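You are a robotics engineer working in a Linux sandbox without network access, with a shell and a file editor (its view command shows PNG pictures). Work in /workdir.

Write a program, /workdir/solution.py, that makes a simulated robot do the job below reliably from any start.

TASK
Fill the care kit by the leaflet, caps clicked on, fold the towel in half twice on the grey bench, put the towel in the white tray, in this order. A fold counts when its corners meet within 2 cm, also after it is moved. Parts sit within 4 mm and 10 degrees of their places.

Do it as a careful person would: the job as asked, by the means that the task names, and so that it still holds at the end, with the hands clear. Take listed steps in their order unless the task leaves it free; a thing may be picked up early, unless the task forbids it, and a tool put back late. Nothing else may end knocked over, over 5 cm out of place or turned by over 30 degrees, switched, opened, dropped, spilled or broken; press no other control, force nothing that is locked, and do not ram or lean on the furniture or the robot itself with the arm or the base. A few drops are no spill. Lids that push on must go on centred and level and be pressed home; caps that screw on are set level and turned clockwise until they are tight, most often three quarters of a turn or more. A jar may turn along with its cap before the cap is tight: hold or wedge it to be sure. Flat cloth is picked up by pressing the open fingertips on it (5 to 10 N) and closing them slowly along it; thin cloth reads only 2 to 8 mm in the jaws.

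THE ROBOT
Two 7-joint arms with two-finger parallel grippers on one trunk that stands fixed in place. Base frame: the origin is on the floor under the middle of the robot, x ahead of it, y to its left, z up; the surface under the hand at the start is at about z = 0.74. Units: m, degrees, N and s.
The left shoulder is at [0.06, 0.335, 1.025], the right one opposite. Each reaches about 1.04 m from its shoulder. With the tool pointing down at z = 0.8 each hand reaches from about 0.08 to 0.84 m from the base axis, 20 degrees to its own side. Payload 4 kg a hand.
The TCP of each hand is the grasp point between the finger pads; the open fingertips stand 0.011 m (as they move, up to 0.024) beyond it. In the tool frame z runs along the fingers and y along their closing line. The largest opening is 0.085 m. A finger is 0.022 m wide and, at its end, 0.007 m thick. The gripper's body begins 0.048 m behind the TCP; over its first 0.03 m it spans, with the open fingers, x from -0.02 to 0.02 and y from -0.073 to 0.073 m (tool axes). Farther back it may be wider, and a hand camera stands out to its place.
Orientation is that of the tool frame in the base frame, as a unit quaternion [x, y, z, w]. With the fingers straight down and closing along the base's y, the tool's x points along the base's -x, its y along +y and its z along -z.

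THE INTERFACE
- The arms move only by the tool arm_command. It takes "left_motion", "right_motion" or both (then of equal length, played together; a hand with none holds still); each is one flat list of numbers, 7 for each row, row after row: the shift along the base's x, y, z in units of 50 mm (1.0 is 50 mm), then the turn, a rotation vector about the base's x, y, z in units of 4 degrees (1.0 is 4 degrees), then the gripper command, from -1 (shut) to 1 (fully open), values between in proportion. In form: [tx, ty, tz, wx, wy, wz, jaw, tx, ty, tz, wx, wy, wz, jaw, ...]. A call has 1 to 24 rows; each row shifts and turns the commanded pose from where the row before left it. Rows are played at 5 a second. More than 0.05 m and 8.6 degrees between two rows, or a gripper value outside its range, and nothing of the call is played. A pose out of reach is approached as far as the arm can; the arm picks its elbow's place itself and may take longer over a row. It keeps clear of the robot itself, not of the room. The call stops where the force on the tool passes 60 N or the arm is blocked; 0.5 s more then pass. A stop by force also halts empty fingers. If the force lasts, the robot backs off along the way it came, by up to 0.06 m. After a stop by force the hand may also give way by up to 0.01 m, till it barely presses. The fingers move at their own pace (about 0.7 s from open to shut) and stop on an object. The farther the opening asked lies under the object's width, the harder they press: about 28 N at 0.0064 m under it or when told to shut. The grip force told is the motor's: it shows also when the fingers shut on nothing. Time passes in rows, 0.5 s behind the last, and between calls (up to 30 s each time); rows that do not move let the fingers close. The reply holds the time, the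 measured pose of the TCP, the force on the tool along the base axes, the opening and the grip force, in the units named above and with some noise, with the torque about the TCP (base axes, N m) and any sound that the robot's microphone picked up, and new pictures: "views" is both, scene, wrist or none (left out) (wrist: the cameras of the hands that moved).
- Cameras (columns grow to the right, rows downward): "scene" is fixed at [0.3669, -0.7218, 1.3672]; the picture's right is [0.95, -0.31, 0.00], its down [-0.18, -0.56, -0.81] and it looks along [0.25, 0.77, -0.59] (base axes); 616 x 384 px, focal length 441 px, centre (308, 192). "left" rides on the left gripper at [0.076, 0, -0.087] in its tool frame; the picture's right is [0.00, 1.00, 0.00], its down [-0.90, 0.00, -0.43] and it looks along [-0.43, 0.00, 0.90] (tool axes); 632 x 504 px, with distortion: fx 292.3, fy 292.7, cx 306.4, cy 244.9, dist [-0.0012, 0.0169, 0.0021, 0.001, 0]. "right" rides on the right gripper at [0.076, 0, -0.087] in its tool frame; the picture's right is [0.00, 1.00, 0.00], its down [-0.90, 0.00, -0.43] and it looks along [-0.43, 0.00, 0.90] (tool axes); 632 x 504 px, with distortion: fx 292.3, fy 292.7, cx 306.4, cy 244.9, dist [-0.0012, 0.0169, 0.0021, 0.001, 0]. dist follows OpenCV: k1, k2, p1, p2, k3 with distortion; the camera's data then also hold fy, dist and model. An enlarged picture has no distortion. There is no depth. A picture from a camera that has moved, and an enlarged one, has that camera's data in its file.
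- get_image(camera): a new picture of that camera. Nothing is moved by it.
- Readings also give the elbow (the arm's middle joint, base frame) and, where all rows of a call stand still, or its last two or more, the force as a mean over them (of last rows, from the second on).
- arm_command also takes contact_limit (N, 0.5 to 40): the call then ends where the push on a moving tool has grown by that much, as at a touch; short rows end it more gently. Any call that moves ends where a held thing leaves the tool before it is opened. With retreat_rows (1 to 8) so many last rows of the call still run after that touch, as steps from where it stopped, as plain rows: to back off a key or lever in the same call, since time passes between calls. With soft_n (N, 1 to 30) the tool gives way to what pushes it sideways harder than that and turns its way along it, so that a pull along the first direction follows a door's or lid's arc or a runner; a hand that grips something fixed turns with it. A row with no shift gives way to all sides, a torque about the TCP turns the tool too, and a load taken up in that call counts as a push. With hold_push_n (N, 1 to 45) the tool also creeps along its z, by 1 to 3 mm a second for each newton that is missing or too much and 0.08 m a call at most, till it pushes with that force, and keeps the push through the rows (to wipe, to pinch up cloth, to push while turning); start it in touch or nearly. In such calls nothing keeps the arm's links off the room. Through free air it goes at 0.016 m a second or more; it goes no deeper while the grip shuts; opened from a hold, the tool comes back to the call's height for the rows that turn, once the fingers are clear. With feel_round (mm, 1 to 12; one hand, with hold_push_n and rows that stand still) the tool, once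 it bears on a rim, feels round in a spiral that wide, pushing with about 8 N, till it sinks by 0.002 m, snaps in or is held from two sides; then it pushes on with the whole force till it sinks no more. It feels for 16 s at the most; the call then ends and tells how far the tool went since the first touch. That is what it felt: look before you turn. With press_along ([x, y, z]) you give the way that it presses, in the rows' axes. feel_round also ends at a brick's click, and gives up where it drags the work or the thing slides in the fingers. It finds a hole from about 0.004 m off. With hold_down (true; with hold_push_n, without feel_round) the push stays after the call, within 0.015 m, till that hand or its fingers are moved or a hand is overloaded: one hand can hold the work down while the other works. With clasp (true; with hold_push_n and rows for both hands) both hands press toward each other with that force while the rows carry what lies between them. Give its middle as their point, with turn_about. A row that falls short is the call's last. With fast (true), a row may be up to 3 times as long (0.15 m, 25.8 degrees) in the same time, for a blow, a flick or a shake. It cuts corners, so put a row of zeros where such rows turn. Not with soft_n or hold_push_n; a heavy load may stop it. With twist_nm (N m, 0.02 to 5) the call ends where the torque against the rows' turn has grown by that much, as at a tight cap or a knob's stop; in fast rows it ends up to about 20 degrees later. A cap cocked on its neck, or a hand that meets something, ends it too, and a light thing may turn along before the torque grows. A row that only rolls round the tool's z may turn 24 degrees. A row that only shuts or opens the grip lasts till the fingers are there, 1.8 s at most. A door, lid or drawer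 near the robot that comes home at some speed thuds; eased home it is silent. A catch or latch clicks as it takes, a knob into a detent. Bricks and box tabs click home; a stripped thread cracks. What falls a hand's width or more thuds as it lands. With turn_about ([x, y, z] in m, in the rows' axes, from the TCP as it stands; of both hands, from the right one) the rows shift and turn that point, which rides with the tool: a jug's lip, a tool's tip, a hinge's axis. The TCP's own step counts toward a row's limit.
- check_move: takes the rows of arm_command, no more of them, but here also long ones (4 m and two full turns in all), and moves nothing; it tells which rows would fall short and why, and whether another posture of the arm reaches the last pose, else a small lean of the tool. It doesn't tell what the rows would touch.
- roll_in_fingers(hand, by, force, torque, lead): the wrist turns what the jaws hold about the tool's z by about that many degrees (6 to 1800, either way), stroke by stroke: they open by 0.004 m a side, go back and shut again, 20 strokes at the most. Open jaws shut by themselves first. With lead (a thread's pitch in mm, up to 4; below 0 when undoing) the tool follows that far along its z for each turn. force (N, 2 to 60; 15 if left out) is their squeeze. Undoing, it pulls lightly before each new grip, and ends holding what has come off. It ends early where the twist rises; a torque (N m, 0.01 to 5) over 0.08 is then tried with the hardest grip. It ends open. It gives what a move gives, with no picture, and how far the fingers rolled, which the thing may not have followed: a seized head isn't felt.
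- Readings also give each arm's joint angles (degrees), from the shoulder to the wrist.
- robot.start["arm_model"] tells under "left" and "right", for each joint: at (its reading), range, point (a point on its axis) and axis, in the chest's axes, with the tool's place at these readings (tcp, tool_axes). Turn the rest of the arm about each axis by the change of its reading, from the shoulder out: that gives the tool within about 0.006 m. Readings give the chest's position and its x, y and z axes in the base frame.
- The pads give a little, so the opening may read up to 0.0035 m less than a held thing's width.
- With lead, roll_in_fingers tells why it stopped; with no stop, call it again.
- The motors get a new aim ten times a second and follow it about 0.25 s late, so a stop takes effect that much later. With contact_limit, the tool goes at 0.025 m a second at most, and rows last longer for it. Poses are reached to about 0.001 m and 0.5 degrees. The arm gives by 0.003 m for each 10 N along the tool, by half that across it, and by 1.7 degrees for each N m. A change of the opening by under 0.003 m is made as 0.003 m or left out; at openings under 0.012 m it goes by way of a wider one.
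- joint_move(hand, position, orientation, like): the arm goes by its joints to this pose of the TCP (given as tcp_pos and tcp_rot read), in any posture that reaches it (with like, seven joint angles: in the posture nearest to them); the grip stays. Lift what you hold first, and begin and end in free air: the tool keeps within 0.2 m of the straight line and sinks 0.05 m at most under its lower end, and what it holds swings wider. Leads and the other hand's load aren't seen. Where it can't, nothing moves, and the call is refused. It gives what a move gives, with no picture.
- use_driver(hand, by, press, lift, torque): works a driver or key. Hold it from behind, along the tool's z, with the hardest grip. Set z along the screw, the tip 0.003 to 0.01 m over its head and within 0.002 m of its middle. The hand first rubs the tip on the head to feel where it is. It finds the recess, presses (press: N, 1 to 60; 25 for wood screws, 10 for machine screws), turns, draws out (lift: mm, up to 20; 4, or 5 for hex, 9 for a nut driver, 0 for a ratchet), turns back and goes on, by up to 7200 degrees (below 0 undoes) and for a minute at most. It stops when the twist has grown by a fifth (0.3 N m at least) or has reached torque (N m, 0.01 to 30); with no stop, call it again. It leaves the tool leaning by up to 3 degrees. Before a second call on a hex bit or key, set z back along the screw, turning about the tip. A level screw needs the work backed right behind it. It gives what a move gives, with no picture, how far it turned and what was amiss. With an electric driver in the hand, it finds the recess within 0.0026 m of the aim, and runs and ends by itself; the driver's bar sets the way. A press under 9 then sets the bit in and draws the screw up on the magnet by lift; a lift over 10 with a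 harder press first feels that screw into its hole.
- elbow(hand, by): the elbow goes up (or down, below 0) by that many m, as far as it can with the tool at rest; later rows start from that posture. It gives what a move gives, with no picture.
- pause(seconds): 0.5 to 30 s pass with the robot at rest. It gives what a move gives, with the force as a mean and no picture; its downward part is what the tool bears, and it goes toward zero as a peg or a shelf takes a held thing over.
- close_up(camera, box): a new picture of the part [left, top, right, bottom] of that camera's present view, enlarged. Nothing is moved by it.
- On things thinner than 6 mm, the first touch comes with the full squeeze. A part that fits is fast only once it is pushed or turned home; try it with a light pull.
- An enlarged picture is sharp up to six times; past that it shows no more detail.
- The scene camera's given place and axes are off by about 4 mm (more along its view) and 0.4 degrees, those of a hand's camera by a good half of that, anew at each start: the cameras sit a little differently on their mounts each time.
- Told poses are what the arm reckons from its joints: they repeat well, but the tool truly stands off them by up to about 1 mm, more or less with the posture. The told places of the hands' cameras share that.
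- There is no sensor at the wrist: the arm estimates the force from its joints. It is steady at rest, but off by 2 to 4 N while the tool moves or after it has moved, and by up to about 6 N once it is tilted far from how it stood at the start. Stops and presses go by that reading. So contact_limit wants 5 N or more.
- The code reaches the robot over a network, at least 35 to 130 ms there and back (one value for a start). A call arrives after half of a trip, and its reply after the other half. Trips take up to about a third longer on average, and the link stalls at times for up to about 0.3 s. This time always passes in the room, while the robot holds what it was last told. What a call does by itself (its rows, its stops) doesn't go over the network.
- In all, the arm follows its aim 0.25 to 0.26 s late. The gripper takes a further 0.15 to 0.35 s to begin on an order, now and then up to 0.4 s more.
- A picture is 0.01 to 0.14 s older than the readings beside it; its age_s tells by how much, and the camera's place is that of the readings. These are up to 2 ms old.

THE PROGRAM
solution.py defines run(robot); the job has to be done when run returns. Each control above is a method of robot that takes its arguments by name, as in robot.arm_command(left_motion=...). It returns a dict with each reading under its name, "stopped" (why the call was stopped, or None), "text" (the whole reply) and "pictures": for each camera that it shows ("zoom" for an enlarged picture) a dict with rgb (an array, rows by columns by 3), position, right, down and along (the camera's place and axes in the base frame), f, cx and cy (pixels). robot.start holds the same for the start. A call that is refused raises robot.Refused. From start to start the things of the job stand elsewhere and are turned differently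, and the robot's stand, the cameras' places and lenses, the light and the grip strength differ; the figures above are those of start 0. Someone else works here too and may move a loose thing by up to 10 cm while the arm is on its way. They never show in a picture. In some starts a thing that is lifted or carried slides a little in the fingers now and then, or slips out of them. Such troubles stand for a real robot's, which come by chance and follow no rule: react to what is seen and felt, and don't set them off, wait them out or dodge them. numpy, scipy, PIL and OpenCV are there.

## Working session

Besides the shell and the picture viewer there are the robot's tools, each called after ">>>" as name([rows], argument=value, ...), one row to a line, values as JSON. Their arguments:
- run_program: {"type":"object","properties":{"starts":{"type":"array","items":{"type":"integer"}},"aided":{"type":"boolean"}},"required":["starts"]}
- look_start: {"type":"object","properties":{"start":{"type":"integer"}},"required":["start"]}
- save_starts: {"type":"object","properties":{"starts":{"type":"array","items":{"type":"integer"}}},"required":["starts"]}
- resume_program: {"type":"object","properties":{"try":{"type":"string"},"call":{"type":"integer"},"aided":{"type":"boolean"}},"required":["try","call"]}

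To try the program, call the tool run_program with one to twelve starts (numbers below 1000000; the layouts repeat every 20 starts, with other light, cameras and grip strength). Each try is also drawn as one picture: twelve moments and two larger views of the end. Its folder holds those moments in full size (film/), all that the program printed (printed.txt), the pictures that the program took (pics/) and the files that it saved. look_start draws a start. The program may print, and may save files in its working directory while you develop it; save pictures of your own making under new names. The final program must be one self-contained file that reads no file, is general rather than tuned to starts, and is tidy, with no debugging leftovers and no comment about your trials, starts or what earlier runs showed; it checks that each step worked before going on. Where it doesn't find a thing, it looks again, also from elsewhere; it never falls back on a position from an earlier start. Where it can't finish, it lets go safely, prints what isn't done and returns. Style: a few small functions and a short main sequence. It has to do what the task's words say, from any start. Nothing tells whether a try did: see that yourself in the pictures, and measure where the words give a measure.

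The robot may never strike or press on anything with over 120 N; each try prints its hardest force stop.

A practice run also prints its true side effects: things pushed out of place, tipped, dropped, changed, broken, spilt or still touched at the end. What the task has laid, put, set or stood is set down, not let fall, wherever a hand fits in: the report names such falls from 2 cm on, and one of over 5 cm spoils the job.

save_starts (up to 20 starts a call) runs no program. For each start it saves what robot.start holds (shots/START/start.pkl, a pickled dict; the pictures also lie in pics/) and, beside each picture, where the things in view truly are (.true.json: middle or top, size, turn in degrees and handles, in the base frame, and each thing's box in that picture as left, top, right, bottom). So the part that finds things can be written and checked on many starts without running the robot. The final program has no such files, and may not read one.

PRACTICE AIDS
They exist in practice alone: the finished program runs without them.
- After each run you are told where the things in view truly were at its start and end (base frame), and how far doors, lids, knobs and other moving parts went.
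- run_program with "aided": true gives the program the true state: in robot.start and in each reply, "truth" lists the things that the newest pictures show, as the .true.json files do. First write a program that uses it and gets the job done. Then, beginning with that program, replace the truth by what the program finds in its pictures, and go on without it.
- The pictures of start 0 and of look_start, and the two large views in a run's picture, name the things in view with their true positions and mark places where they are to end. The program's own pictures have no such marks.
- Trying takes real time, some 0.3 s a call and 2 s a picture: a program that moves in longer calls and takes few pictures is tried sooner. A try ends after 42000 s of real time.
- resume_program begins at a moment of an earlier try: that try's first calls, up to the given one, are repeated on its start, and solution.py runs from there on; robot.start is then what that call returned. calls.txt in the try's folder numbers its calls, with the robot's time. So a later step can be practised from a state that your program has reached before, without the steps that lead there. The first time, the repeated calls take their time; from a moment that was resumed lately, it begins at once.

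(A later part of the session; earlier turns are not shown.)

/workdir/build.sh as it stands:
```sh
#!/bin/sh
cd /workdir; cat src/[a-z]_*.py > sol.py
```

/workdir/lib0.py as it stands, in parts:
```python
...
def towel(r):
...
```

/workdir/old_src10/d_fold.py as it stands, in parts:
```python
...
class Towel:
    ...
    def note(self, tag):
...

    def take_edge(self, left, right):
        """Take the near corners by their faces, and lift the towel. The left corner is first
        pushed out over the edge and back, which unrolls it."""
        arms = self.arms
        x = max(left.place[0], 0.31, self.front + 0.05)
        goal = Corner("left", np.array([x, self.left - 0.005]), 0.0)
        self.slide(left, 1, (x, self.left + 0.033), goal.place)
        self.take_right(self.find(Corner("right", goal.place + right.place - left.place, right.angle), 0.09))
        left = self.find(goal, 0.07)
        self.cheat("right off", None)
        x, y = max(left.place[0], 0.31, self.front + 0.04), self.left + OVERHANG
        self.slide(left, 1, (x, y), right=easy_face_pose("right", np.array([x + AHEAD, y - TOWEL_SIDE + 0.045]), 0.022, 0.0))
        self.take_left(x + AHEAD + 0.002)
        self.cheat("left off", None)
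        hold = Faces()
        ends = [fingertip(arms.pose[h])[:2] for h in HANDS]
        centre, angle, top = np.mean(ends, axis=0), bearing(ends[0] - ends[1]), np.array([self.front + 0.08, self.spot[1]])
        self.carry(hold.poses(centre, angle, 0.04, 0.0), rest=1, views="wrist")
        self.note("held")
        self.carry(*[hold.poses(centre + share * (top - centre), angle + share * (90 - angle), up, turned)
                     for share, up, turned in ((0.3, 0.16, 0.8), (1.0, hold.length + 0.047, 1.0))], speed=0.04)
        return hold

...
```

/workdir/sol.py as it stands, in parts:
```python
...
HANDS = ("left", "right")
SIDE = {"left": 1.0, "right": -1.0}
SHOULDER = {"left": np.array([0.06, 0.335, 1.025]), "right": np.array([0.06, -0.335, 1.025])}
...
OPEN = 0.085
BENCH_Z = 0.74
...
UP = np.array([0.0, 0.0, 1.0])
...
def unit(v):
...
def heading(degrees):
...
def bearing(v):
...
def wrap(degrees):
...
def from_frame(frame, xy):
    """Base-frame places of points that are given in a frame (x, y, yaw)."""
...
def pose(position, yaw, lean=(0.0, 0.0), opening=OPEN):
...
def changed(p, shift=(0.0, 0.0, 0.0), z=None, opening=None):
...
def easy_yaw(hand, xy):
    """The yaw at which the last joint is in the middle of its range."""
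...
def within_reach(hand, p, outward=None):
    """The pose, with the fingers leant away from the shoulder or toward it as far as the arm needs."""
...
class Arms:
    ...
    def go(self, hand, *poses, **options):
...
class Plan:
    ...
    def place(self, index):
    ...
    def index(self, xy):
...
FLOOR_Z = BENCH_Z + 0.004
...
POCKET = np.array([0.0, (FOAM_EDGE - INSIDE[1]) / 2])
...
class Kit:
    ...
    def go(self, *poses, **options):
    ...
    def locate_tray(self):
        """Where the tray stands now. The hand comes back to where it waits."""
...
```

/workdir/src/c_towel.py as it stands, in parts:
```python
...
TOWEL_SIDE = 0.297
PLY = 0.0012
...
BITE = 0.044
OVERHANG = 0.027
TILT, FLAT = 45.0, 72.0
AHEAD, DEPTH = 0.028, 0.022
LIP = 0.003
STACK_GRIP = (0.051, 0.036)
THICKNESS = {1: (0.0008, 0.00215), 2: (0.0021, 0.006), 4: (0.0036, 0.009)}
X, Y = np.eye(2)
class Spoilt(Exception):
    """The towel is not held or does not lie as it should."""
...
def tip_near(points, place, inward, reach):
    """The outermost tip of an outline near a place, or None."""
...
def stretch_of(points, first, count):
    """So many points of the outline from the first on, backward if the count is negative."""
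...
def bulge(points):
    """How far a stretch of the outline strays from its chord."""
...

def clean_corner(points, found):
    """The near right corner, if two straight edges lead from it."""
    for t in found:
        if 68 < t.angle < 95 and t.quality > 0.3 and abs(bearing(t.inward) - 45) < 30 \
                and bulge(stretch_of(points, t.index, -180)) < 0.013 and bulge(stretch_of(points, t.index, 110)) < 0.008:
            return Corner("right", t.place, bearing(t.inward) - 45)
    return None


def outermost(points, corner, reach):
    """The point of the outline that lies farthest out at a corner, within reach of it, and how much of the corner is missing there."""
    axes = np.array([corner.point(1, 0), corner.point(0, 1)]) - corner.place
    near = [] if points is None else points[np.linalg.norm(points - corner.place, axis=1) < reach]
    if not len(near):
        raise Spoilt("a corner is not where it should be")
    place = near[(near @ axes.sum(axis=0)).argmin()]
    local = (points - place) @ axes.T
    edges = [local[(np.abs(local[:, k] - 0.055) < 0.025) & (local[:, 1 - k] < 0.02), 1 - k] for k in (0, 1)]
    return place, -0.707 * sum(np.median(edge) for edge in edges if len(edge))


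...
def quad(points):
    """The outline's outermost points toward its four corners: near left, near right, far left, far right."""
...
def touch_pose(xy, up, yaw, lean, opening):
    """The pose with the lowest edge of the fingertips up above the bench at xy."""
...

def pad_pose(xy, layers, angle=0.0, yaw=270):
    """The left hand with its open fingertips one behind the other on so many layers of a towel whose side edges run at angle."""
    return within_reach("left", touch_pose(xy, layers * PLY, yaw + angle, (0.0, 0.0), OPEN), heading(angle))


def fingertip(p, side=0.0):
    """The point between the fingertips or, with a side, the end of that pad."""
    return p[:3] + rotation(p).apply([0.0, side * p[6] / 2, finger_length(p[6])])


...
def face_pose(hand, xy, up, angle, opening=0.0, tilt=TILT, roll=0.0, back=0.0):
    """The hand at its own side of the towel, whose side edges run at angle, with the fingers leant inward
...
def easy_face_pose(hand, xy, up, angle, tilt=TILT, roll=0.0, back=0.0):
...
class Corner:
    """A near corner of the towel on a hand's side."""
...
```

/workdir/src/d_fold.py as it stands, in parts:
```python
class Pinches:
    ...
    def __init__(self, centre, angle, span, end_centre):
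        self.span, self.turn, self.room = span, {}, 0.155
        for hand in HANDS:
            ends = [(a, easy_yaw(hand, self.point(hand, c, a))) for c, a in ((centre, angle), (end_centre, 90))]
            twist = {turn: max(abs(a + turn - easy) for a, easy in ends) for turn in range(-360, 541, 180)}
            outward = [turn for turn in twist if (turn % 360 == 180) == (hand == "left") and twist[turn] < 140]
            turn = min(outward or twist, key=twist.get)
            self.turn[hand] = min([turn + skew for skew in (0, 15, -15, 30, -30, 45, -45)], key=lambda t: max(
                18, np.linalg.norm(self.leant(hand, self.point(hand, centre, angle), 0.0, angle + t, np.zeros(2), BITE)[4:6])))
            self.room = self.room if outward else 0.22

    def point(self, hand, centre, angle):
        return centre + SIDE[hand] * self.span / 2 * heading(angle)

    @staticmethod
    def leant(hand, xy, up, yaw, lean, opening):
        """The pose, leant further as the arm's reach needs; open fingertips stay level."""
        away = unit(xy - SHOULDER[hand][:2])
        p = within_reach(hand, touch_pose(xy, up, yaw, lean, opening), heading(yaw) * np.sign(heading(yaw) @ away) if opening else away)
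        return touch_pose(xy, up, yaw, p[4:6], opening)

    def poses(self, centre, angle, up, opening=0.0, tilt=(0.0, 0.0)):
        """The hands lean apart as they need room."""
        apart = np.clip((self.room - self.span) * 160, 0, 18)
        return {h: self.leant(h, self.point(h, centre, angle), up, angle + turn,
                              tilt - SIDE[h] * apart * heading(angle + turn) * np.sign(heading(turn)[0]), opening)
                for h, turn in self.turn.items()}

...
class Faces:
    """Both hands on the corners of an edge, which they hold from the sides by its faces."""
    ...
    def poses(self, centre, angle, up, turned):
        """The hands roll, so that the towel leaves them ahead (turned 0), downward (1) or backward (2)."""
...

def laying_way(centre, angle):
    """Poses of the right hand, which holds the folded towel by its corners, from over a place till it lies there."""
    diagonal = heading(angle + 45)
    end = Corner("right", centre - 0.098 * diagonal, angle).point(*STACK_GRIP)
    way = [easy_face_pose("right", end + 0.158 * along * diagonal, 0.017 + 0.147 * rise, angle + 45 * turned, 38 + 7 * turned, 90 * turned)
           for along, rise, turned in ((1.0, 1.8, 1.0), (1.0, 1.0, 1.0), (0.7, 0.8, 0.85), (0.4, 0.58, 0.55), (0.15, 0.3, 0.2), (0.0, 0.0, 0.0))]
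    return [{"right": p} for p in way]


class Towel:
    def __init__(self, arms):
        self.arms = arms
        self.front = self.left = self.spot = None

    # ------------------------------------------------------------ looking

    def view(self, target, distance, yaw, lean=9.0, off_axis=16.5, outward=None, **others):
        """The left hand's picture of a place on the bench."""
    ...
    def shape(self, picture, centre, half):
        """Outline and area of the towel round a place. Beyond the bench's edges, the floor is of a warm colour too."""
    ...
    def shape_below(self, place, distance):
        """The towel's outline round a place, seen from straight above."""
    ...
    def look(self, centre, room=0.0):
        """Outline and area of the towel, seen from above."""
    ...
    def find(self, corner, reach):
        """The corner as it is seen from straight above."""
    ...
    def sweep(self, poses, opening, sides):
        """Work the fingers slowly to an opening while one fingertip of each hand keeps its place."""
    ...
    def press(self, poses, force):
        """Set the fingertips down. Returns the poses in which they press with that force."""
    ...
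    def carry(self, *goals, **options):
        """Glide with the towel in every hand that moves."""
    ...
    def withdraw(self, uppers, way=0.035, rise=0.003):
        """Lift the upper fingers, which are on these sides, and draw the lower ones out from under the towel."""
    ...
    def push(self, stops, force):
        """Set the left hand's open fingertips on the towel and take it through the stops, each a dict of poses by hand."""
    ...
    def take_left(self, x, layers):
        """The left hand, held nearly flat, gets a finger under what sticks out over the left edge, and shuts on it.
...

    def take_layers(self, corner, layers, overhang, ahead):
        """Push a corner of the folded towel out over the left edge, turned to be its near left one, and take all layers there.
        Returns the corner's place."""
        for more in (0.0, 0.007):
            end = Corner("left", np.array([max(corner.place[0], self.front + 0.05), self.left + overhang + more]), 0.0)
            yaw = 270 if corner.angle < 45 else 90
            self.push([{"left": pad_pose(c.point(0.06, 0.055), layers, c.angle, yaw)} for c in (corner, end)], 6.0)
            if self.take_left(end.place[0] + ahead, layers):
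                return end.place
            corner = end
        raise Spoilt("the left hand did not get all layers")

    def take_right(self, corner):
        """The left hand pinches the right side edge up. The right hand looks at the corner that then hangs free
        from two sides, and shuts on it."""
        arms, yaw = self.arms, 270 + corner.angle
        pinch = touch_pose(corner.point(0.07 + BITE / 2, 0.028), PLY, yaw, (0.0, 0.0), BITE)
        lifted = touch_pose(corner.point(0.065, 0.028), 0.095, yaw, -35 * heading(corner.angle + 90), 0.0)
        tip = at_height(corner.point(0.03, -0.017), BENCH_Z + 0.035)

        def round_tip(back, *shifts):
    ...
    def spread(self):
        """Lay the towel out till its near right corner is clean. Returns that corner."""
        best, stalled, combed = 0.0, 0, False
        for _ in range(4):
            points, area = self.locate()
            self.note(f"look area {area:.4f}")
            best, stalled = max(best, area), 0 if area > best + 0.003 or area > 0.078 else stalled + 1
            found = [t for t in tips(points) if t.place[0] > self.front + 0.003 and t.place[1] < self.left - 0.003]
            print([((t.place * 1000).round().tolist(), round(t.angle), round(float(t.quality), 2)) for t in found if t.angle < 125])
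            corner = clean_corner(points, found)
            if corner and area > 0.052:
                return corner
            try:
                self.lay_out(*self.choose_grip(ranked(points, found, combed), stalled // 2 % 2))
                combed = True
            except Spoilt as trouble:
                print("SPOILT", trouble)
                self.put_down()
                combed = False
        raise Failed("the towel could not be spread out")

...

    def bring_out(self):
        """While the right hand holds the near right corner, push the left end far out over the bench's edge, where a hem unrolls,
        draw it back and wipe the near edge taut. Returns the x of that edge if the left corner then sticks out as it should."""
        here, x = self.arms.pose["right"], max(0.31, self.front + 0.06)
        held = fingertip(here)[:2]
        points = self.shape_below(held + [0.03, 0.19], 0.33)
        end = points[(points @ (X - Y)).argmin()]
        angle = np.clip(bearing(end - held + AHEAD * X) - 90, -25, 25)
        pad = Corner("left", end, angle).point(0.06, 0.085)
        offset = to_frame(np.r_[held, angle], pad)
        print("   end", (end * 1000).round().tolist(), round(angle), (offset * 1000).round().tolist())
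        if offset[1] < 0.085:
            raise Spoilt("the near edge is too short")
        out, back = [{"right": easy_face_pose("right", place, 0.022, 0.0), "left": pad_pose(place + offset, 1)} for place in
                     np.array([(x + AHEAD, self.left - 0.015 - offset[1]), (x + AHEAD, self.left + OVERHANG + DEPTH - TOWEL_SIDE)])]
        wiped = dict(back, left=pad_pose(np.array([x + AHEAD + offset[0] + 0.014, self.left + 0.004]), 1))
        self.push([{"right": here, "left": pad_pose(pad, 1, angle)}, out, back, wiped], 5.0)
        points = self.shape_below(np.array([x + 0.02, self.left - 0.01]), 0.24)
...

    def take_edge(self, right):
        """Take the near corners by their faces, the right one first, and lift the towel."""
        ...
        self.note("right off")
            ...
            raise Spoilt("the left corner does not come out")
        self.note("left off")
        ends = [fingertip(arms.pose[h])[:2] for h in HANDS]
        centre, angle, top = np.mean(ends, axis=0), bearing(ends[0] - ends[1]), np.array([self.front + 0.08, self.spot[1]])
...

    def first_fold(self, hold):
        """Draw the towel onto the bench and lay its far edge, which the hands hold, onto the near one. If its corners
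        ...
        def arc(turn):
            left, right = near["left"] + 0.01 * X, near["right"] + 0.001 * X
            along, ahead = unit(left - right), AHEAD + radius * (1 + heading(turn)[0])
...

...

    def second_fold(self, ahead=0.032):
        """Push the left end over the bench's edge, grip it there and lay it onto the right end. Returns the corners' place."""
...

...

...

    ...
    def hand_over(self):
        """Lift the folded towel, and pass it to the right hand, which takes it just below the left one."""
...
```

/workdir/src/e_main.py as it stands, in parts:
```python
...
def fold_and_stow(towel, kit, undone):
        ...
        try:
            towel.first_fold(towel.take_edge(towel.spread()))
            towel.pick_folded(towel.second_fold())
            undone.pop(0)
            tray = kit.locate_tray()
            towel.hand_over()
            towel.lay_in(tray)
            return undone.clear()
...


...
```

```bash
cd /workdir && python3 pe.py 048; python3 pe.py 045; python3 tl2.py 048 'near err|landed|^off|^span|off \[|^arc ' 103 108 110 115 | cut -c1-150 | head -90
```

```text
start100 
start101 
start103 landed L[9,-7,19] R[11,13,11] | off L[11,2,6] R[10,1,2] | over 42/20 | off 26/25
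start105 
start106 
start107 
start108 landed L[4,-12,6] R[11,9,26] | off L[-4,11,2] R[2,0,2] | over 35/18 | off 10/9 | offered 29/17 | passed 41/33 | laid 40/36 | off 28/28
start110 landed L[13,-5,21] R[-1,8,17] | off L[5,-4,4] R[-3,1,3] | over 29/10 | off 23/7 | offered 48/41 | passed 48/43 | laid 54/54 | off 71/70
start111 
start112 
start115 landed L[6,-13,19] R[18,6,1] | off L[0,-13,9] R[16,0,2] | over 44/21 | off 23/12
start119 
start40 landed L[0,-2,22] R[6,2,20] | off L[-12,-5,3] R[0,-3,1] | over 37/22 | off 19/15 | offered 27/27 | passed 14/10 | laid 14/13 | off 23/18
start41 landed L[4,-3,16] R[3,8,18] | off L[-11,-19,3] R[1,-1,1] | over 40/25 | off 24/16 | offered 26/25 | passed 19/9 | laid 19/16 | off 24/18
start42 landed L[2,0,23] R[4,-2,21] | off L[-10,-7,13] R[-2,9,0] | over 39/26 | off 29/21 | offered 23/21 | passed 276/120 | laid 94/90 | off 102/102
start43 landed L[0,-1,24] R[6,-1,19] | off L[-5,-3,13] R[1,1,2] | over 43/29 | off 24/17 | offered 22/19 | passed 10/2 | laid 9/8 | off 23/18
start45 
start48 
start50 
start53 landed L[-8,2,28] R[-6,-2,1] | off L[-25,1,7] R[6,0,0] | over 43/34 | off 34/32 | offered 58/49 | passed 60/54
start57 landed L[4,-8,31] R[-8,7,0] | off L[-1,3,7] R[-9,7,0] | over 40/28 | off 27/22 | offered 36/33 | passed 23/19 | laid 24/24 | off 28/27
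start58 
start67 landed L[1,-7,29] R[3,14,33] | off L[-10,-7,3] R[-3,1,9] | over 49/30 | off 27/23 | offered 30/29 | passed 20/16
start72 
== start103
 span 0.162
 right off [[-25, 5, -20]]
 left off [[-29, 0, -14]]
 span 0.254
 arc t373 w2.0/2.0 413,5,1 424,290,1 528,263,121 520,24,109
 near err [([-3, -6], 'z', 1, 'gap', 4), ([5, -3], 'z', 1, 'gap', -3)] 282
 arc t375 w2.0/2.0 413,4,1 424,290,1 464,273,87 453,24,74
 near err [([-2, -4], 'z', 1, 'gap', 4), ([4, -2], 'z', 1, 'gap', -4)] 284
 landed t378 w2.0/2.0 411,7,1 423,291,1 432,284,20 422,20,12
 off t382 w18.0/17.7 412,6,1 422,291,1 433,293,7 422,7,3
 left off [[-22, -10, -21], [-17, 2, -28]]
 off t422 w18.4/85.3 426,46,1 417,47,8 439,35,2 436,46,3
== start108
 span 0.196
 span 0.147
 span 0.206
 right off [[-23, 2, -22]]
 left off [[-30, 0, -6]]
 span 0.257
 arc t472 w1.6/2.0 422,6,121 315,0,1 318,299,8 425,261,118
 near err [([-8, -5], 'z', 8, 'gap', -1), ([1, 1], 'z', 1, 'gap', 0)] 293
 arc t474 w1.6/2.0 356,13,87 319,1,1 312,300,8 351,277,82
 near err [([-6, -4], 'z', 8, 'gap', 0), ([2, -1], 'z', 1, 'gap', 0)] 296
 landed t477 w1.6/2.0 330,10,27 319,1,1 311,300,9 315,288,15
 off t482 w17.6/18.0 320,1,3 318,1,1 311,300,8 315,289,6
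 left off [[-29, 0, -23], [-24, 2, -13]]
 off t531 w17.6/85.1 319,36,2 316,36,1 321,34,4 324,41,5
 left off [[-22, -1, -32], [-19, 1, -3], [-25, 3, -29], [-17, 3, -25]]
 offered t572 w4.9/71.3 397,95,331 398,78,307 401,94,326 400,95,318
 off t598 w30.1/18.4 387,-567,5 392,-539,5 380,-563,8 377,-558,9
== start110
 span 0.174
 right off [[-25, -3, -22]]
 left off [[-30, 0, -13]]
 span 0.256
 arc t410 w2.0/2.0 318,-59,14 316,225,1 424,219,117 422,-42,123
 near err [([0, -1], 'z', 1, 'gap', 5), ([-6, 9], 'z', 14, 'gap', -4)] 274
 arc t412 w2.0/2.0 316,-60,13 318,224,1 360,221,83 350,-48,88
 near err [([0, 0], 'z', 1, 'gap', 3), ([-8, 8], 'z', 13, 'gap', -5)] 277
 landed t415 w2.0/1.7 316,-61,11 320,231,1 333,226,22 315,-53,28
 off t420 w17.7/17.7 315,-62,5 319,232,1 324,228,5 312,-61,8
 left off [[-28, -3, -23], [-24, 12, -21]]
 off t467 w17.7/84.7 324,-7,1 328,-5,24 327,-11,3 322,-6,3
 left off [[-30, -8, -4], [-19, 4, -29], [-16, 2, -31], [-26, -13, -7]]
 offered t508 w4.8/70.0 387,9,297 402,46,319 400,48,322 383,18,301
 off t534 w29.9/18.0 453,-518,5 437,-586,20 449,-562,8 453,-533,5
== start115
 span 0.18
 right off [[-26, 11, -19]]
 left off [[-35, 1, -12]]
 span 0.248
 arc t434 w1.5/2.0 389,-12,6 389,274,1 468,255,122 465,4,98
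 near err [([5, 0], 'z', 1, 'gap', 5), ([-1, 4], 'z', 6, 'gap', -3)] 282
 arc t437 w1.5/2.0 382,-14,6 393,274,1 428,254,84 432,-6,65
 near err [([4, -1], 'z', 1, 'gap', 3), ([0, 3], 'z', 6, 'gap', -3)] 284
 landed t439 w1.5/2.0 379,-11,1 394,274,1 400,261,20 397,-5,2
 off t444 w17.7/17.7 379,-13,2 394,275,1 394,262,10 395,-13,4
 left off [[-25, -9, -24], [-33, 2, -14]]
 off t498 w18.0/85.2 398,44,1 404,50,22 398,52,4 406,43,3
```

```bash
cd /workdir && for s in 103 108 110 115; do echo $s; grep -A1 -E "^(over|FOLD1|FOLD2)" runs/048_start$s/log.txt | grep -E "^ " ; done; python3 z2.py 4 400 '048_103,108,110,115:FOLD2:left:w' '048_103,108,110,115:over:scene' '048_103,108,110,115:over:left:w'; python3 - <<'E'
import json,glob
f=sorted(glob.glob('/workdir/shots/0/pics/*.true.json'))[0]
print([t for t in json.load(open(f)) if t['name']=='towel'] if isinstance(json.load(open(f)),list) else json.load(open(f)).keys())
E
```

```text
103
      [[412, 6, 1], [422, 291, 1], [433, 293, 7], [422, 7, 3]] 0.51 0.756
      [[426, 46, 1], [437, 63, 38], [442, 53, 33], [436, 46, 3]] 0.26 0.778
      [[426, 46, 1], [417, 47, 8], [439, 35, 2], [436, 46, 3]] 0.28 0.764
108
      [[320, 1, 3], [318, 1, 1], [311, 300, 8], [315, 289, 6]] 0.5 0.767
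      [[319, 36, 2], [316, 36, 1], [317, 47, 34], [323, 53, 22]] 0.25 0.783
      [[319, 36, 2], [316, 36, 1], [321, 34, 4], [324, 41, 5]] 0.25 0.783
      [[270, -387, 339], [297, -387, 310], [262, -385, 335], [262, -384, 328]] 0.11 1.079
110
      [[315, -62, 5], [319, 232, 1], [324, 228, 5], [312, -61, 8]] 0.51 0.757
      [[324, -6, 5], [323, 4, 32], [329, -2, 21], [322, -5, 7]] 0.25 0.776
      [[324, -7, 1], [328, -5, 24], [327, -11, 3], [322, -6, 3]] 0.25 0.776
      [[289, -437, 303], [264, -477, 328], [271, -477, 331], [287, -442, 303]] 0.12 1.071
115
      [[379, -13, 2], [394, 275, 1], [394, 262, 10], [395, -13, 4]] 0.47 0.758
      [[399, 44, 1], [405, 64, 40], [400, 59, 19], [414, 46, 3]] 0.25 0.78
      [[398, 44, 1], [404, 50, 22], [398, 52, 4], [406, 43, 3]] 0.25 0.777
8
dict_keys(['time_s', 'things'])
```

View /workdir/viz/a.png

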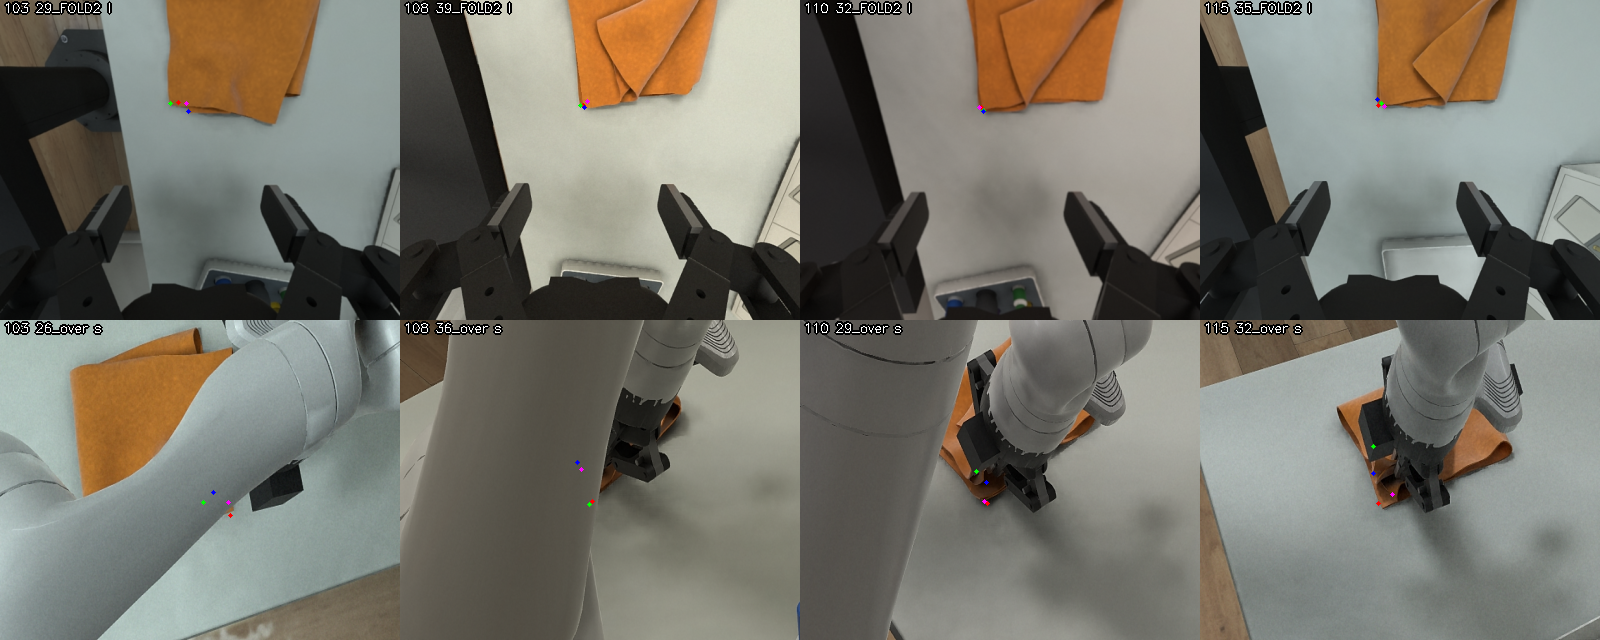

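```bash
cd /workdir && python3 tl2.py 045 '^off|smoothed|^laid' 40 41 43 57 67 | cut -c1-150; python3 tl2.py 047 '^off|smoothed|^laid' | cut -c1-150 | grep -B1 -A0 smoothed | head -30; python3 z2.py 5 320 '045_40,41,43,57,67:FOLD2:left:w' '045_40,41,43,57:END|smoothed:right:w'
```

```text
== start40
 off t391 w17.6/17.6 405,89,1 416,382,1 404,377,4 405,86,2
 off t431 w18.5/85.1 408,138,1 420,139,15 406,133,3 407,135,2
 offered t468 w4.0/60.1 455,187,322 475,169,317 462,178,329 461,178,327
 laid t487 w29.9/4.4 539,-78,25 535,-89,31 535,-76,35 535,-77,32
 off t491 w29.9/18.5 527,-76,5 529,-91,20 521,-76,8 518,-77,5
== start41
 off t392 w17.6/17.6 360,25,6 344,314,1 333,295,4 361,24,7
 off t432 w17.9/85.1 352,87,2 355,98,23 351,82,7 353,86,3
 offered t468 w4.5/60.0 384,128,324 409,125,319 400,128,333 388,123,325
 laid t490 w30.4/4.5 476,-376,25 476,-369,30 472,-361,36 471,-372,32
 off t494 w30.4/17.9 463,-375,14 479,-370,31 468,-358,29 461,-366,16
== start43
 off t393 w17.5/17.5 408,-1,3 426,293,1 421,290,14 409,0,5
 off t434 w17.5/85.3 419,37,1 435,44,18 421,35,4 421,37,3
 offered t473 w4.0/60.0 458,70,330 477,71,318 461,69,330 460,71,330
 laid t493 w30.0/4.0 434,-521,31 439,-515,27 435,-520,33 433,-519,31
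 off t498 w30.0/18.5 430,-533,6 441,-519,21 433,-528,9 431,-529,7
== start57
 off t364 w17.5/18.0 431,61,1 457,354,1 456,357,8 422,68,1
 off t404 w17.5/85.2 465,130,1 468,150,18 464,128,2 457,135,1
 offered t440 w4.1/59.3 451,174,331 482,186,316 465,174,337 460,182,334
 laid t461 w30.0/4.8 496,-355,27 495,-333,23 483,-339,37 483,-335,29
 off t466 w30.0/17.5 483,-358,18 498,-335,25 474,-344,19 476,-339,14
== start67
 off t389 w17.5/18.2 454,-64,10 455,224,4 465,231,1 457,-65,1
 off t427 w18.2/85.1 454,-11,9 463,-15,12 476,-16,21 458,-12,1
 offered t463 w4.2/61.2 520,22,333 529,16,326 534,10,319 507,21,326
 off t438 w18.0/85.3 401,142,1 405,134,12 428,135,1 439,146,2
 smoothed t448 w85.3/85.3 401,142,1 405,134,12 428,135,1 439,146,2
--
 off t410 w18.2/85.1 425,46,1 436,59,20 426,41,1 446,43,1
 smoothed t420 w85.1/85.1 422,45,1 419,50,17 421,40,2 443,41,1
--
 off t432 w18.2/85.1 328,27,3 325,41,7 323,28,5 327,32,3
 smoothed t442 w76.2/85.1 321,15,2 313,30,6 315,16,5 320,20,3Traceback (most recent call last):
  File "/workdir/z2.py", line 22, in <module>
    cv2.imwrite('viz/a.png',np.vstack([np.hstack(tiles[i:i+cols]) for i in range(0,len(tiles),cols)]))
                            ~~~~~~~~~^^^^^^^^^^^^^^^^^^^^^^^^^^^^^^^^^^^^^^^^^^^^^^^^^^^^^^^^^^^^^^^^
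    return _nx.concatenate(arrs, 0, dtype=dtype, casting=casting)
           ~~~~~~~~~~~~~~~^^^^^^^^^^^^^^^^^^^^^^^^^^^^^^^^^^^^^^^
ValueError: need at least one array to concatenate
```

View /workdir/viz/a.png

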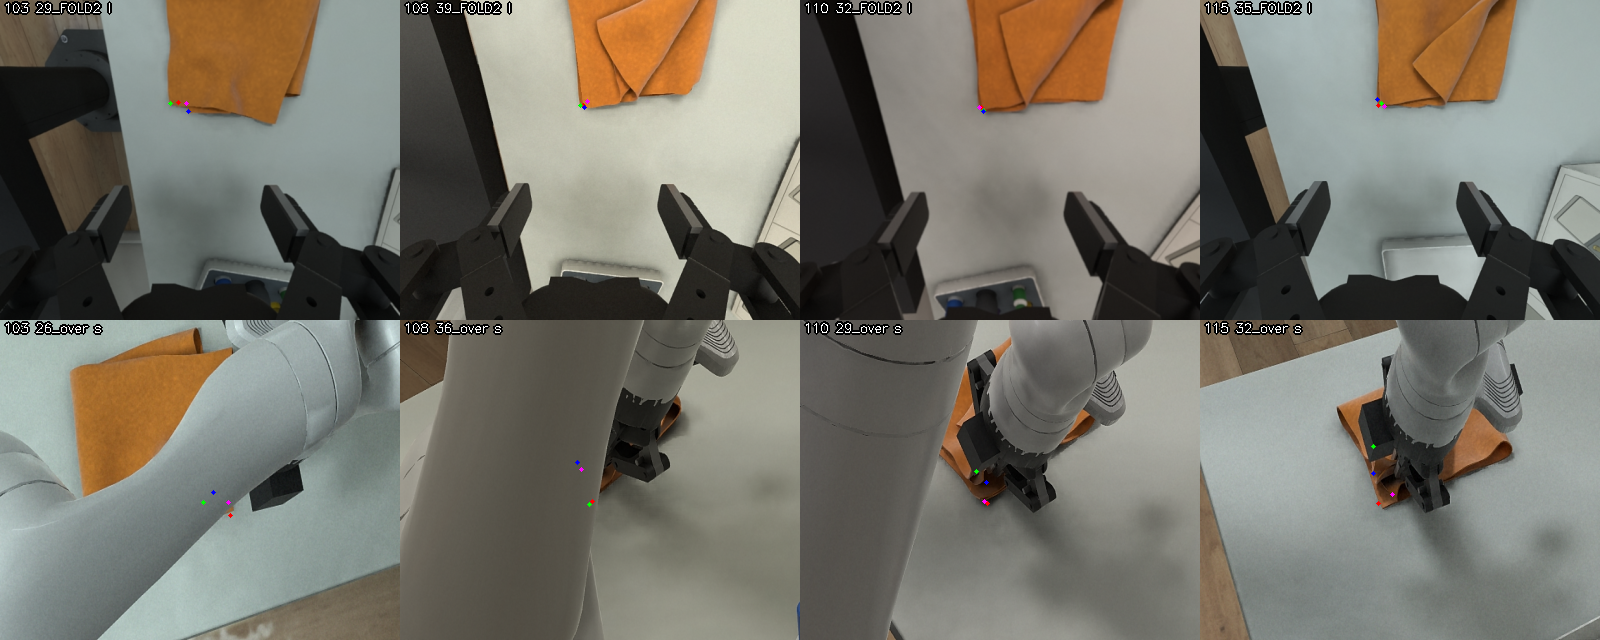

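```bash
cd /workdir && cp -r src old_src11
python3 - <<'E'
import re
c=open('src/c_towel.py').read()
a=c.index('def clean_corner'); b=c.index('def outermost')
c=c[:a]+'''def near_corners(points, found):
    """The near left and near right corners, if a whole edge runs between them and the right side edge is straight; else None."""
    for right in found:
        if 68 < right.angle < 100 and right.quality > 0.3 and abs(bearing(right.inward) - 45) < 30 \\
                and bulge(stretch_of(points, right.index, 110)) < 0.008:
            for left in found:
                run, span = (right.index - left.index) % len(points), np.linalg.norm(left.place - right.place)
                if 0.272 < span < 0.31 and run < 325 and 60 < left.angle < 115 and bulge(stretch_of(points, left.index, run)) < 0.03:
                    return [Corner(h, t.place, wrap(bearing(t.inward) + SIDE[h] * 45)) for h, t in zip(HANDS, (left, right))]
    return None


'''+c[b:]
c=c.replace('''STACK_GRIP = (0.051, 0.036)
THICKNESS = {1: (0.0008, 0.00215), 2: (0.0021, 0.006), 4: (0.0036, 0.009)}''','''STRADDLE = 0.028
DIAGONAL = TOWEL_SIDE / np.sqrt(2)
THICKNESS = {1: (0.0008, 0.00215), 2: (0.0021, 0.006)}''')
a=c.index('def pad_pose'); b=c.index('def fingertip')
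c=c[:a]+'''def level_pose(hand, xy, up, yaw, opening=0.0, lean=(0.0, 0.0)):
    """The touch pose, leant further as the arm's reach needs; open fingertips stay level."""
    away = unit(xy - SHOULDER[hand][:2])
    p = within_reach(hand, touch_pose(xy, up, yaw, lean, opening), heading(yaw) * np.sign(heading(yaw) @ away) if opening else away)
    return touch_pose(xy, up, yaw, p[4:6], opening)


def pad_pose(corner, layers):
    """The left hand with its open fingertips one behind the other just inside a near left corner of so many layers."""
    p = touch_pose(corner.point(0.06, 0.047), layers * PLY, 270 + corner.angle, (0.0, 0.0), OPEN)
    return within_reach("left", p, heading(corner.angle))


'''+c[b:]
open('src/c_towel.py','w').write(c)

d=open('src/d_fold.py').read()
a=d.index('    @staticmethod\n    def leant'); b=d.index('    def poses(self, centre, angle, up, opening=0.0')
d=d[:a]+d[b:]
d=d.replace('''np.linalg.norm(self.leant(hand, self.point(hand, centre, angle), 0.0, angle + t, np.zeros(2), BITE)[4:6])''','''np.linalg.norm(level_pose(hand, self.point(hand, centre, angle), 0.0, angle + t, BITE)[4:6])''')
d=d.replace('''        return {h: self.leant(h, self.point(h, centre, angle), up, angle + turn,
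                              tilt - SIDE[h] * apart * heading(angle + turn) * np.sign(heading(turn)[0]), opening)''','''        return {h: level_pose(h, self.point(h, centre, angle), up, angle + turn, opening,
                              tilt - SIDE[h] * apart * heading(angle + turn) * np.sign(heading(turn)[0]))''')
a=d.index('def laying_way'); b=d.index('class Towel')
d=d[:a]+'''def laying_way(centre, diagonal):
    """Poses of the right hand, which holds the folded towel by its corners, from over a place in the tray till it lies there."""
    end = centre - (DIAGONAL / 2 - STRADDLE) * heading(diagonal)
    return [{"right": level_pose("right", end + along * heading(diagonal), FLOOR_Z - BENCH_Z + up, diagonal + 180)}
            for along, up in ((0.16, 0.3), (0.16, 0.165), (0.11, 0.13), (0.06, 0.085), (0.02, 0.035), (0.0, 0.003))]


'''+d[b:]
a=d.index('    def take_layers'); b=d.index('    def take_right')
d=d[:a]+'''    def take_over_edge(self, corner, layers, ahead, follow=None):
        """Pull the near left corner out over the bench's left edge, and take all layers of the side edge so far ahead of it.
        A right hand that holds the towel follows by the pose that follow gives. Returns the corner's place."""
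        end = Corner("left", np.array([max(corner.place[0], 0.31, self.front + 0.05), self.left + OVERHANG]), 0.0)
        for _ in range(3):
            stops = [{"left": pad_pose(c, layers)} for c in (corner, end)]
            if follow:
                stops[0]["right"], stops[1]["right"] = self.arms.pose["right"], follow(end)
            self.push(stops, 6.0)
            points = self.shape_below(end.point(0.02, 0.035), 0.24)
            x = points[np.abs(points[:, 1] - self.left + 0.012) < 0.012, 0].min(initial=end.place[0])
            y = np.median(points[(np.abs(points[:, 0] - x - ahead) < 0.008) & (points[:, 1] > self.left - 0.08), 1].max(initial=-9.0))
            print("   edge", round(x - end.place[0], 3), "overhang", round(y - self.left, 3))
            if y < self.left - 0.08 or abs(x - end.place[0]) > 0.05:
                break
            corner = Corner("left", np.array([x, y]), 0.0)
            if 0.013 < y - self.left < 0.04 and self.take_left(x + ahead, layers):
                return np.array([x, end.place[1]])
        raise Spoilt("the left hand did not get the towel's edge")

'''+d[b:]
d=d.replace('''"""Lay the towel out till its near right corner is clean. Returns that corner."""''','''"""Lay the towel out till its near corners are clean. Returns them."""''')
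d=d.replace('''            corner = clean_corner(points, found)
            if corner and area > 0.052:
                return corner''','''            corners = near_corners(points, found)
            if corners and area > 0.052:
                return corners''')
a=d.index('    def bring_out'); b=d.index('        self.note("left off")\n        ends')
d=d[:a]+'''    def take_edge(self, left, right):
        """Take the near corners by their faces, the right one first, and lift the towel."""
        arms, hold = self.arms, Faces()
        self.take_right(self.find(right, 0.03))
        self.note("right off")
        self.take_over_edge(self.find(left, 0.06), 1, AHEAD, lambda end: easy_face_pose("right", end.point(AHEAD, 0.262), 0.022, 0.0))
'''+d[b:]
d=d.replace('near["left"] + 0.01 * X, near["right"] + 0.001 * X','near["left"] + 0.008 * X, near["right"] - 0.002 * X')
a=d.index('    def second_fold')
d=d[:a]+'''    def second_fold(self, ahead=0.06, early=False):
        """Pull the left end over the bench's edge, grip it there and lay it onto the right end. Returns the corners there."""
        arms = self.arms
        points, area = self.look(self.spot - 0.075 * X, 0.3)
        corners = quad(points)
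        self.note("FOLD1")
        print("quad", (corners * 1000).round().tolist(), np.round(cv2.minAreaRect((points * 1000).astype(np.float32))[1]), round(area, 4))
        angle = bearing(corners[0] - corners[1]) - 90
        end = self.take_over_edge(Corner("left", self.find(Corner("left", corners[0], angle), 0.03).place, angle), 2, ahead)
        self.note("left off")
        start, near = fingertip(arms.pose["left"])[:2], end - (TOWEL_SIDE - 0.008) * Y

        def arc(turn):
            angle, share = bearing(end - near) - 90, (1 - heading(turn)[0]) / 2
            goal = Corner("right", near, angle).point(ahead, end[1] - start[1])
            up, tilt = 0.105 * heading(turn)[1], 90 - turn
            if early:
                up, tilt = min(up, 0.105 * np.interp(share, [0, 0.08, 0.55], [0, 0.28, 1])), np.interp(turn, [10, 85], [FLAT, -40])
            return {"left": face_pose("left", start + share * (goal - start), 0.014 + up, angle * turn / 180, 0.0, np.clip(tilt, -40, FLAT))}

        for turns, reach in ((range(15, 106, 15), 0.06), ((120, 135, 150), 0.03)):
            self.carry(*map(arc, turns), rest=1, views="wrist")
            self.note("arc2")
            seen = tip_near(self.shape(arms.seen("left"), near, 0.16)[0], near, unit(X + Y), reach)
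            near = seen.place + [0.002, 0.003] if seen else near
            self.note("stack", near)
        self.carry(arc(165), arc(180), speed=0.012, rest=1)
        self.note("over")
        self.withdraw({"left": -1.0})
        return Corner("right", near, bearing(end - near) - 90)

    # ------------------------------------------------------------ stowing

    def pat(self, xy, floor, yaw):
        """Press the folded towel flat at a place with the right hand's shut fingertips."""
        p = level_pose("right", xy, floor + 4 * PLY, yaw)
        self.arms.go("right", changed(p, 0.06 * UP), step=0.05)
        self.press({"right": p}, 12.0)
        self.arms.go("right", changed(p, 0.02 * UP), changed(p, 0.06 * UP), step=0.03, rest=1)
        self.note("patted")

    def pick_folded(self, corners):
        """The right hand presses the four corners flat, and shuts across them so that they rise in one pleat."""
        arms = self.arms
        corners = self.find(corners, 0.04)
        self.note("FOLD2")
        diagonal, yaw = heading(corners.angle + 45), corners.angle + 225
        arms.go("left", pose([0.42, self.left + 0.12, BENCH_Z + 0.3], 240), step=0.05)
        self.pat(corners.place + 0.016 * diagonal, 0.0, yaw)
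        grip = level_pose("right", corners.place + STRADDLE * diagonal, 0.0, yaw, OPEN)
        arms.go("right", changed(grip, 0.06 * UP))
        self.sweep(self.press({"right": grip}, 5.0), 0.0, {"right": 0.0})
        self.note("straddled")
        self.carry(*[{"right": level_pose("right", corners.place + along * diagonal, up, yaw)}
                     for along, up in ((0.035, 0.03), (0.08, 0.12), (0.13, 0.2), (0.13, 0.3))], speed=0.03)
        self.note("hung")

    def lay_in(self, tray):
        """Lay the towel that hangs in the right hand into the tray's empty part, with its corners away from the foam."""
        arms, centre = self.arms, from_frame(tray, POCKET)
        easy = easy_yaw("right", centre) - 180
        diagonal = easy + min((wrap(tray[2] + side - easy) for side in (45, 135)), key=abs)
        way = laying_way(centre, diagonal)
        self.carry(way[0], speed=0.03, rest=2)
        self.note("overtray")
        self.carry(*way[1:], speed=0.018, rest=1)
        self.note("laid")
        self.sweep({"right": arms.pose["right"]}, 0.06, {"right": 0.0})
        arms.go("right", changed(arms.pose["right"], 0.06 * UP), step=0.02, rest=1)
        self.note("freed")
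        self.flatten(centre - DIAGONAL / 2 * heading(diagonal), diagonal)

    def flatten(self, corner, diagonal):
        """Draw the pleat apart with the fingertips, and pat the corners."""
        floor, yaw = FLOOR_Z - BENCH_Z, diagonal + 180
        p = level_pose("right", corner + 0.06 * heading(diagonal), floor + 4 * PLY, yaw, 0.045)
        self.arms.go("right", changed(p, 0.055 * UP))
        self.sweep(self.press({"right": p}, 4.0), OPEN, {"right": 0.0})
        self.arms.go("right", changed(self.arms.pose["right"], 0.06 * UP), step=0.03, rest=1)
        self.note("unpinched")
        self.pat(corner + 0.018 * heading(diagonal), floor, yaw)
'''
open('src/d_fold.py','w').write(d)
e=open('src/e_main.py').read()
e=e.replace('''            towel.first_fold(towel.take_edge(towel.spread()))
            towel.pick_folded(towel.second_fold())
            undone.pop(0)
            tray = kit.locate_tray()
            towel.hand_over()
            towel.lay_in(tray)''','''            towel.first_fold(towel.take_edge(*towel.spread()))
            corners = towel.second_fold()
            undone.pop(0)
            tray = kit.locate_tray()
            towel.pick_folded(corners)
            towel.lay_in(tray)''')
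open('src/e_main.py','w').write(e)
E
./build.sh; cat smoke_towel.py; cat fake.py | head -80
```

```text
import sys; sys.path.insert(0,'/workdir'); import os, importlib, builtins
import numpy as np, fake, sol, dev
ex=importlib.import_module(sys.argv[1])
from sol import *
from truth import things
play=Arms.play; worst=[]
def body(q):
    w=q[6]/2; pts=[]
    for z,x,y in((finger_length(q[6]),0.011,w+0.007),(0.0,0.011,w+0.009),(-0.02,0.014,w+0.02),(-0.035,0.018,w+0.03),(-0.05,0.02,max(w+0.03,0.05)),(-0.075,0.02,0.065),(-0.1,0.038,0.06)):
        pts+=[(a*x,b*y,z) for a in(-1,0,1) for b in(-1,1)]+([(a*x,0,z) for a in(-1,1)] if z<-0.04 else [(a*x,b*w,z) for a in(-1,1) for b in(-1,1)])
    for z in np.arange(-0.12,-0.36,-0.03): pts+=[(0.046*np.cos(a),0.046*np.sin(a),z) for a in np.arange(0,6.28,0.6)]
    pts+=[(x,y,z) for x in(0.06,0.095) for y in(-0.025,0,0.025) for z in(-0.08,-0.12)]
    return q[:3]+rotation(q).apply(pts)
gaps={}; lows={}
def p(self,paths,**o):
    for k in range(len(next(iter(paths.values())))):
        a,b=[body(paths[h][k] if h in paths else self.pose[h]) for h in HANDS]
        d=np.linalg.norm(a[:,None]-b,axis=-1).min()
        if d<0.04 and not o.get('contact_limit'): gaps[TAG[0]]=min(gaps.get(TAG[0],1),round(float(d),3))
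        bx,by=dev.BENCH[dev.start_no()%20]
        for h,c in(('l',a),('r',b)):
            c=c[(c[:,0]>bx-0.396)&(c[:,1]<by+0.6425)]
            if len(c) and c[:,2].min()<0.742: lows[TAG[0]+h]=min(lows.get(TAG[0]+h,1),round(float(c[:,2].min())-0.74,3))
    if o.get('contact_limit')==5: paths={h:v[:1] for h,v in paths.items()}
    for h,v in paths.items():
        for q in v:
            L=stretch(h,q)
            if stretch(h,q,-UPPER_ARM*UP)<0.33 and np.linalg.norm(q[4:6])>40: worst.append((TAG[0]+'^',h,round(float(stretch(h,q,-UPPER_ARM*UP)),3)))
            if L<0.255 or L>0.722: worst.append((TAG[0],h,round(float(L),3)))
    return play(self,paths,**o)
Arms.play=p; TAG=['']
sol.lowest_point=lambda p,w,place,r:project(p,place)
def rect(lo,hi):
    lo,hi=np.array(lo),np.array(hi); plan=Plan((lo+hi)/2,0.3,0.001,0.74); return outline(plan,((plan.points[...,:2]>lo)&(plan.points[...,:2]<hi)).all(axis=-1).astype(float))
def shape(self,picture,centre,half):
    import inspect
    fn=[f.function for f in inspect.stack()[1:5]]; x=self.spot[0]-0.136; y=self.spot[1]
    if 'locate' in fn:
        self.k=getattr(self,'k',0)+1
        return rect(self.spot-[0.1,0.12],self.spot+[0.1,0.12]) if self.k==1 else rect((x,y-0.148),(x+0.28,y+0.12))
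    if 'bring_out' in fn:
        x0=max(0.31,self.front+0.06)
        return rect((x,y-0.148),(x+0.28,y+0.12)) if half>0.2 else rect((x0,self.left-0.27),(x0+0.29,self.left+0.027))
    if 'pick_folded' in fn: return rect((x,self.left-0.265),(x+0.148,self.left-0.117))
    if 'second_fold' in fn: return rect((x,y-0.148),(x+0.148,y+0.148)) if ('look' in fn or 'find' in fn) else rect((x,self.left-0.265),(x+0.148,self.left-0.117))
    return rect((x,y-0.148),(x+0.28,y+0.148))
Towel.shape=shape
for k in THICKNESS: THICKNESS[k]=(0,1)
real_note=Towel.note
def nt(self,tag,value=None):
    TAG[0]=tag
    if os.getcwd().endswith('start0'): real_note(self,tag,value)
Towel.note=nt
def bench(self):
    bx,by=dev.BENCH[dev.start_no()%20]; self.front,self.left=bx-0.396,by+0.6425
    self.spot=np.array([np.clip(0.36,self.front+0.035,self.front+0.085)+TOWEL_SIDE/2,self.left-0.17])
Towel.survey_bench=bench
def fill(self): self.tray=TRAY
Kit.fill=fill; Kit.follow_tray=lambda s,p:True
for n in map(int,sys.argv[2:]):
    os.chdir('/workdir'); T=things(n); tr=T['white tray']
    for yaw in (tr['yaw'],tr['yaw']+180):
        f=np.r_[tr['centre'][:2],yaw]
        if to_frame(f,T['blue mist cap']['centre'])[1]<0: TRAY=f
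    os.makedirs(f'/tmp/fake_start{n}',exist_ok=True); os.chdir(f'/tmp/fake_start{n}')
    f=fake.Fake(n); dev.LOG=open('log.txt','w'); worst.clear(); gaps.clear(); lows.clear()
    ex.run(f)
    w={}
    for tag,h,L in worst: w.setdefault((tag,h),[]).append(L)
    builtins.print(n,f.n,round(f.r['t']),{k:(min(v),max(v)) for k,v in w.items()},'GAPS',gaps,'LOW',lows,TAG)
"""Kinematic stand-in for smoke tests: python3 fake.py START"""
import sys,os,pickle,json,runpy,numpy as np,copy
from scipy.spatial.transform import Rotation as R
class Fake:
    class Refused(Exception): pass
    def __init__(s,n):
        s.start=pickle.load(open(f'/workdir/shots/{n}/start.pkl','rb'))
        s.start['truth']=[t for c in('scene','left','right') for t in json.load(open(f'/workdir/shots/{n}/pics/000_{c}.true.json'))['things']]
        s.r={k:v for k,v in s.start.items() if k!='arm_model'}; s.r['stopped']=None; s.n=0
    def arm_command(s,**k):
        r=dict(s.r); s.n+=1
        for h in('left','right'):
            if h+'_motion' not in k: continue
            rows=np.array(k[h+'_motion']).reshape(-1,7); assert 1<=len(rows)<=24
            lim=3 if k.get('fast') else 1
            p=np.array(r[h+'_tcp_pos']); q=R.from_quat(r[h+'_tcp_rot'])
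            for w in rows:
                assert np.linalg.norm(w[:3])<=lim*1.0001 and np.linalg.norm(w[3:6])*4<=lim*8.6 and abs(w[6])<=1,w
                p=p+w[:3]*.05; q=R.from_rotvec(w[3:6]*4,degrees=True)*q
            r[h+'_tcp_pos']=p.round(4).tolist(); r[h+'_tcp_rot']=q.as_quat().tolist(); r[h+'_gripper_width']=max((w[6]+1)/2*.085,.0016)
        r['t']+=len(rows)*.2+.5; s.r=r; return r
    def check_move(s,**k):
        for h in('left','right'):
            if h+'_motion' in k: assert len(k[h+'_motion'])<=24*7
        return {'text':'every row is in reach'}
    def joint_move(s,hand,position,orientation,like):
        s.r=dict(s.r); s.r[hand+'_tcp_pos']=position; s.r[hand+'_tcp_rot']=orientation; return s.r
    def pause(s,seconds): return s.r
    def elbow(s,**k): return s.r
    def get_image(s,camera): return {'pictures':{camera:s.start['pictures'][camera]},'truth':s.start['truth'],'text':''}
    def close_up(s,camera,box): return {'pictures':{'zoom':s.start['pictures'][camera]},'truth':s.start['truth'],'text':''}
if __name__=='__main__':
    n=int(sys.argv[1]); os.makedirs(f'/tmp/fake_start{n}',exist_ok=True); os.chdir(f'/tmp/fake_start{n}')
    f=Fake(n); runpy.run_path('/workdir/solution.py')['run'](f); print('calls',f.n,'t',f.r['t'])
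```

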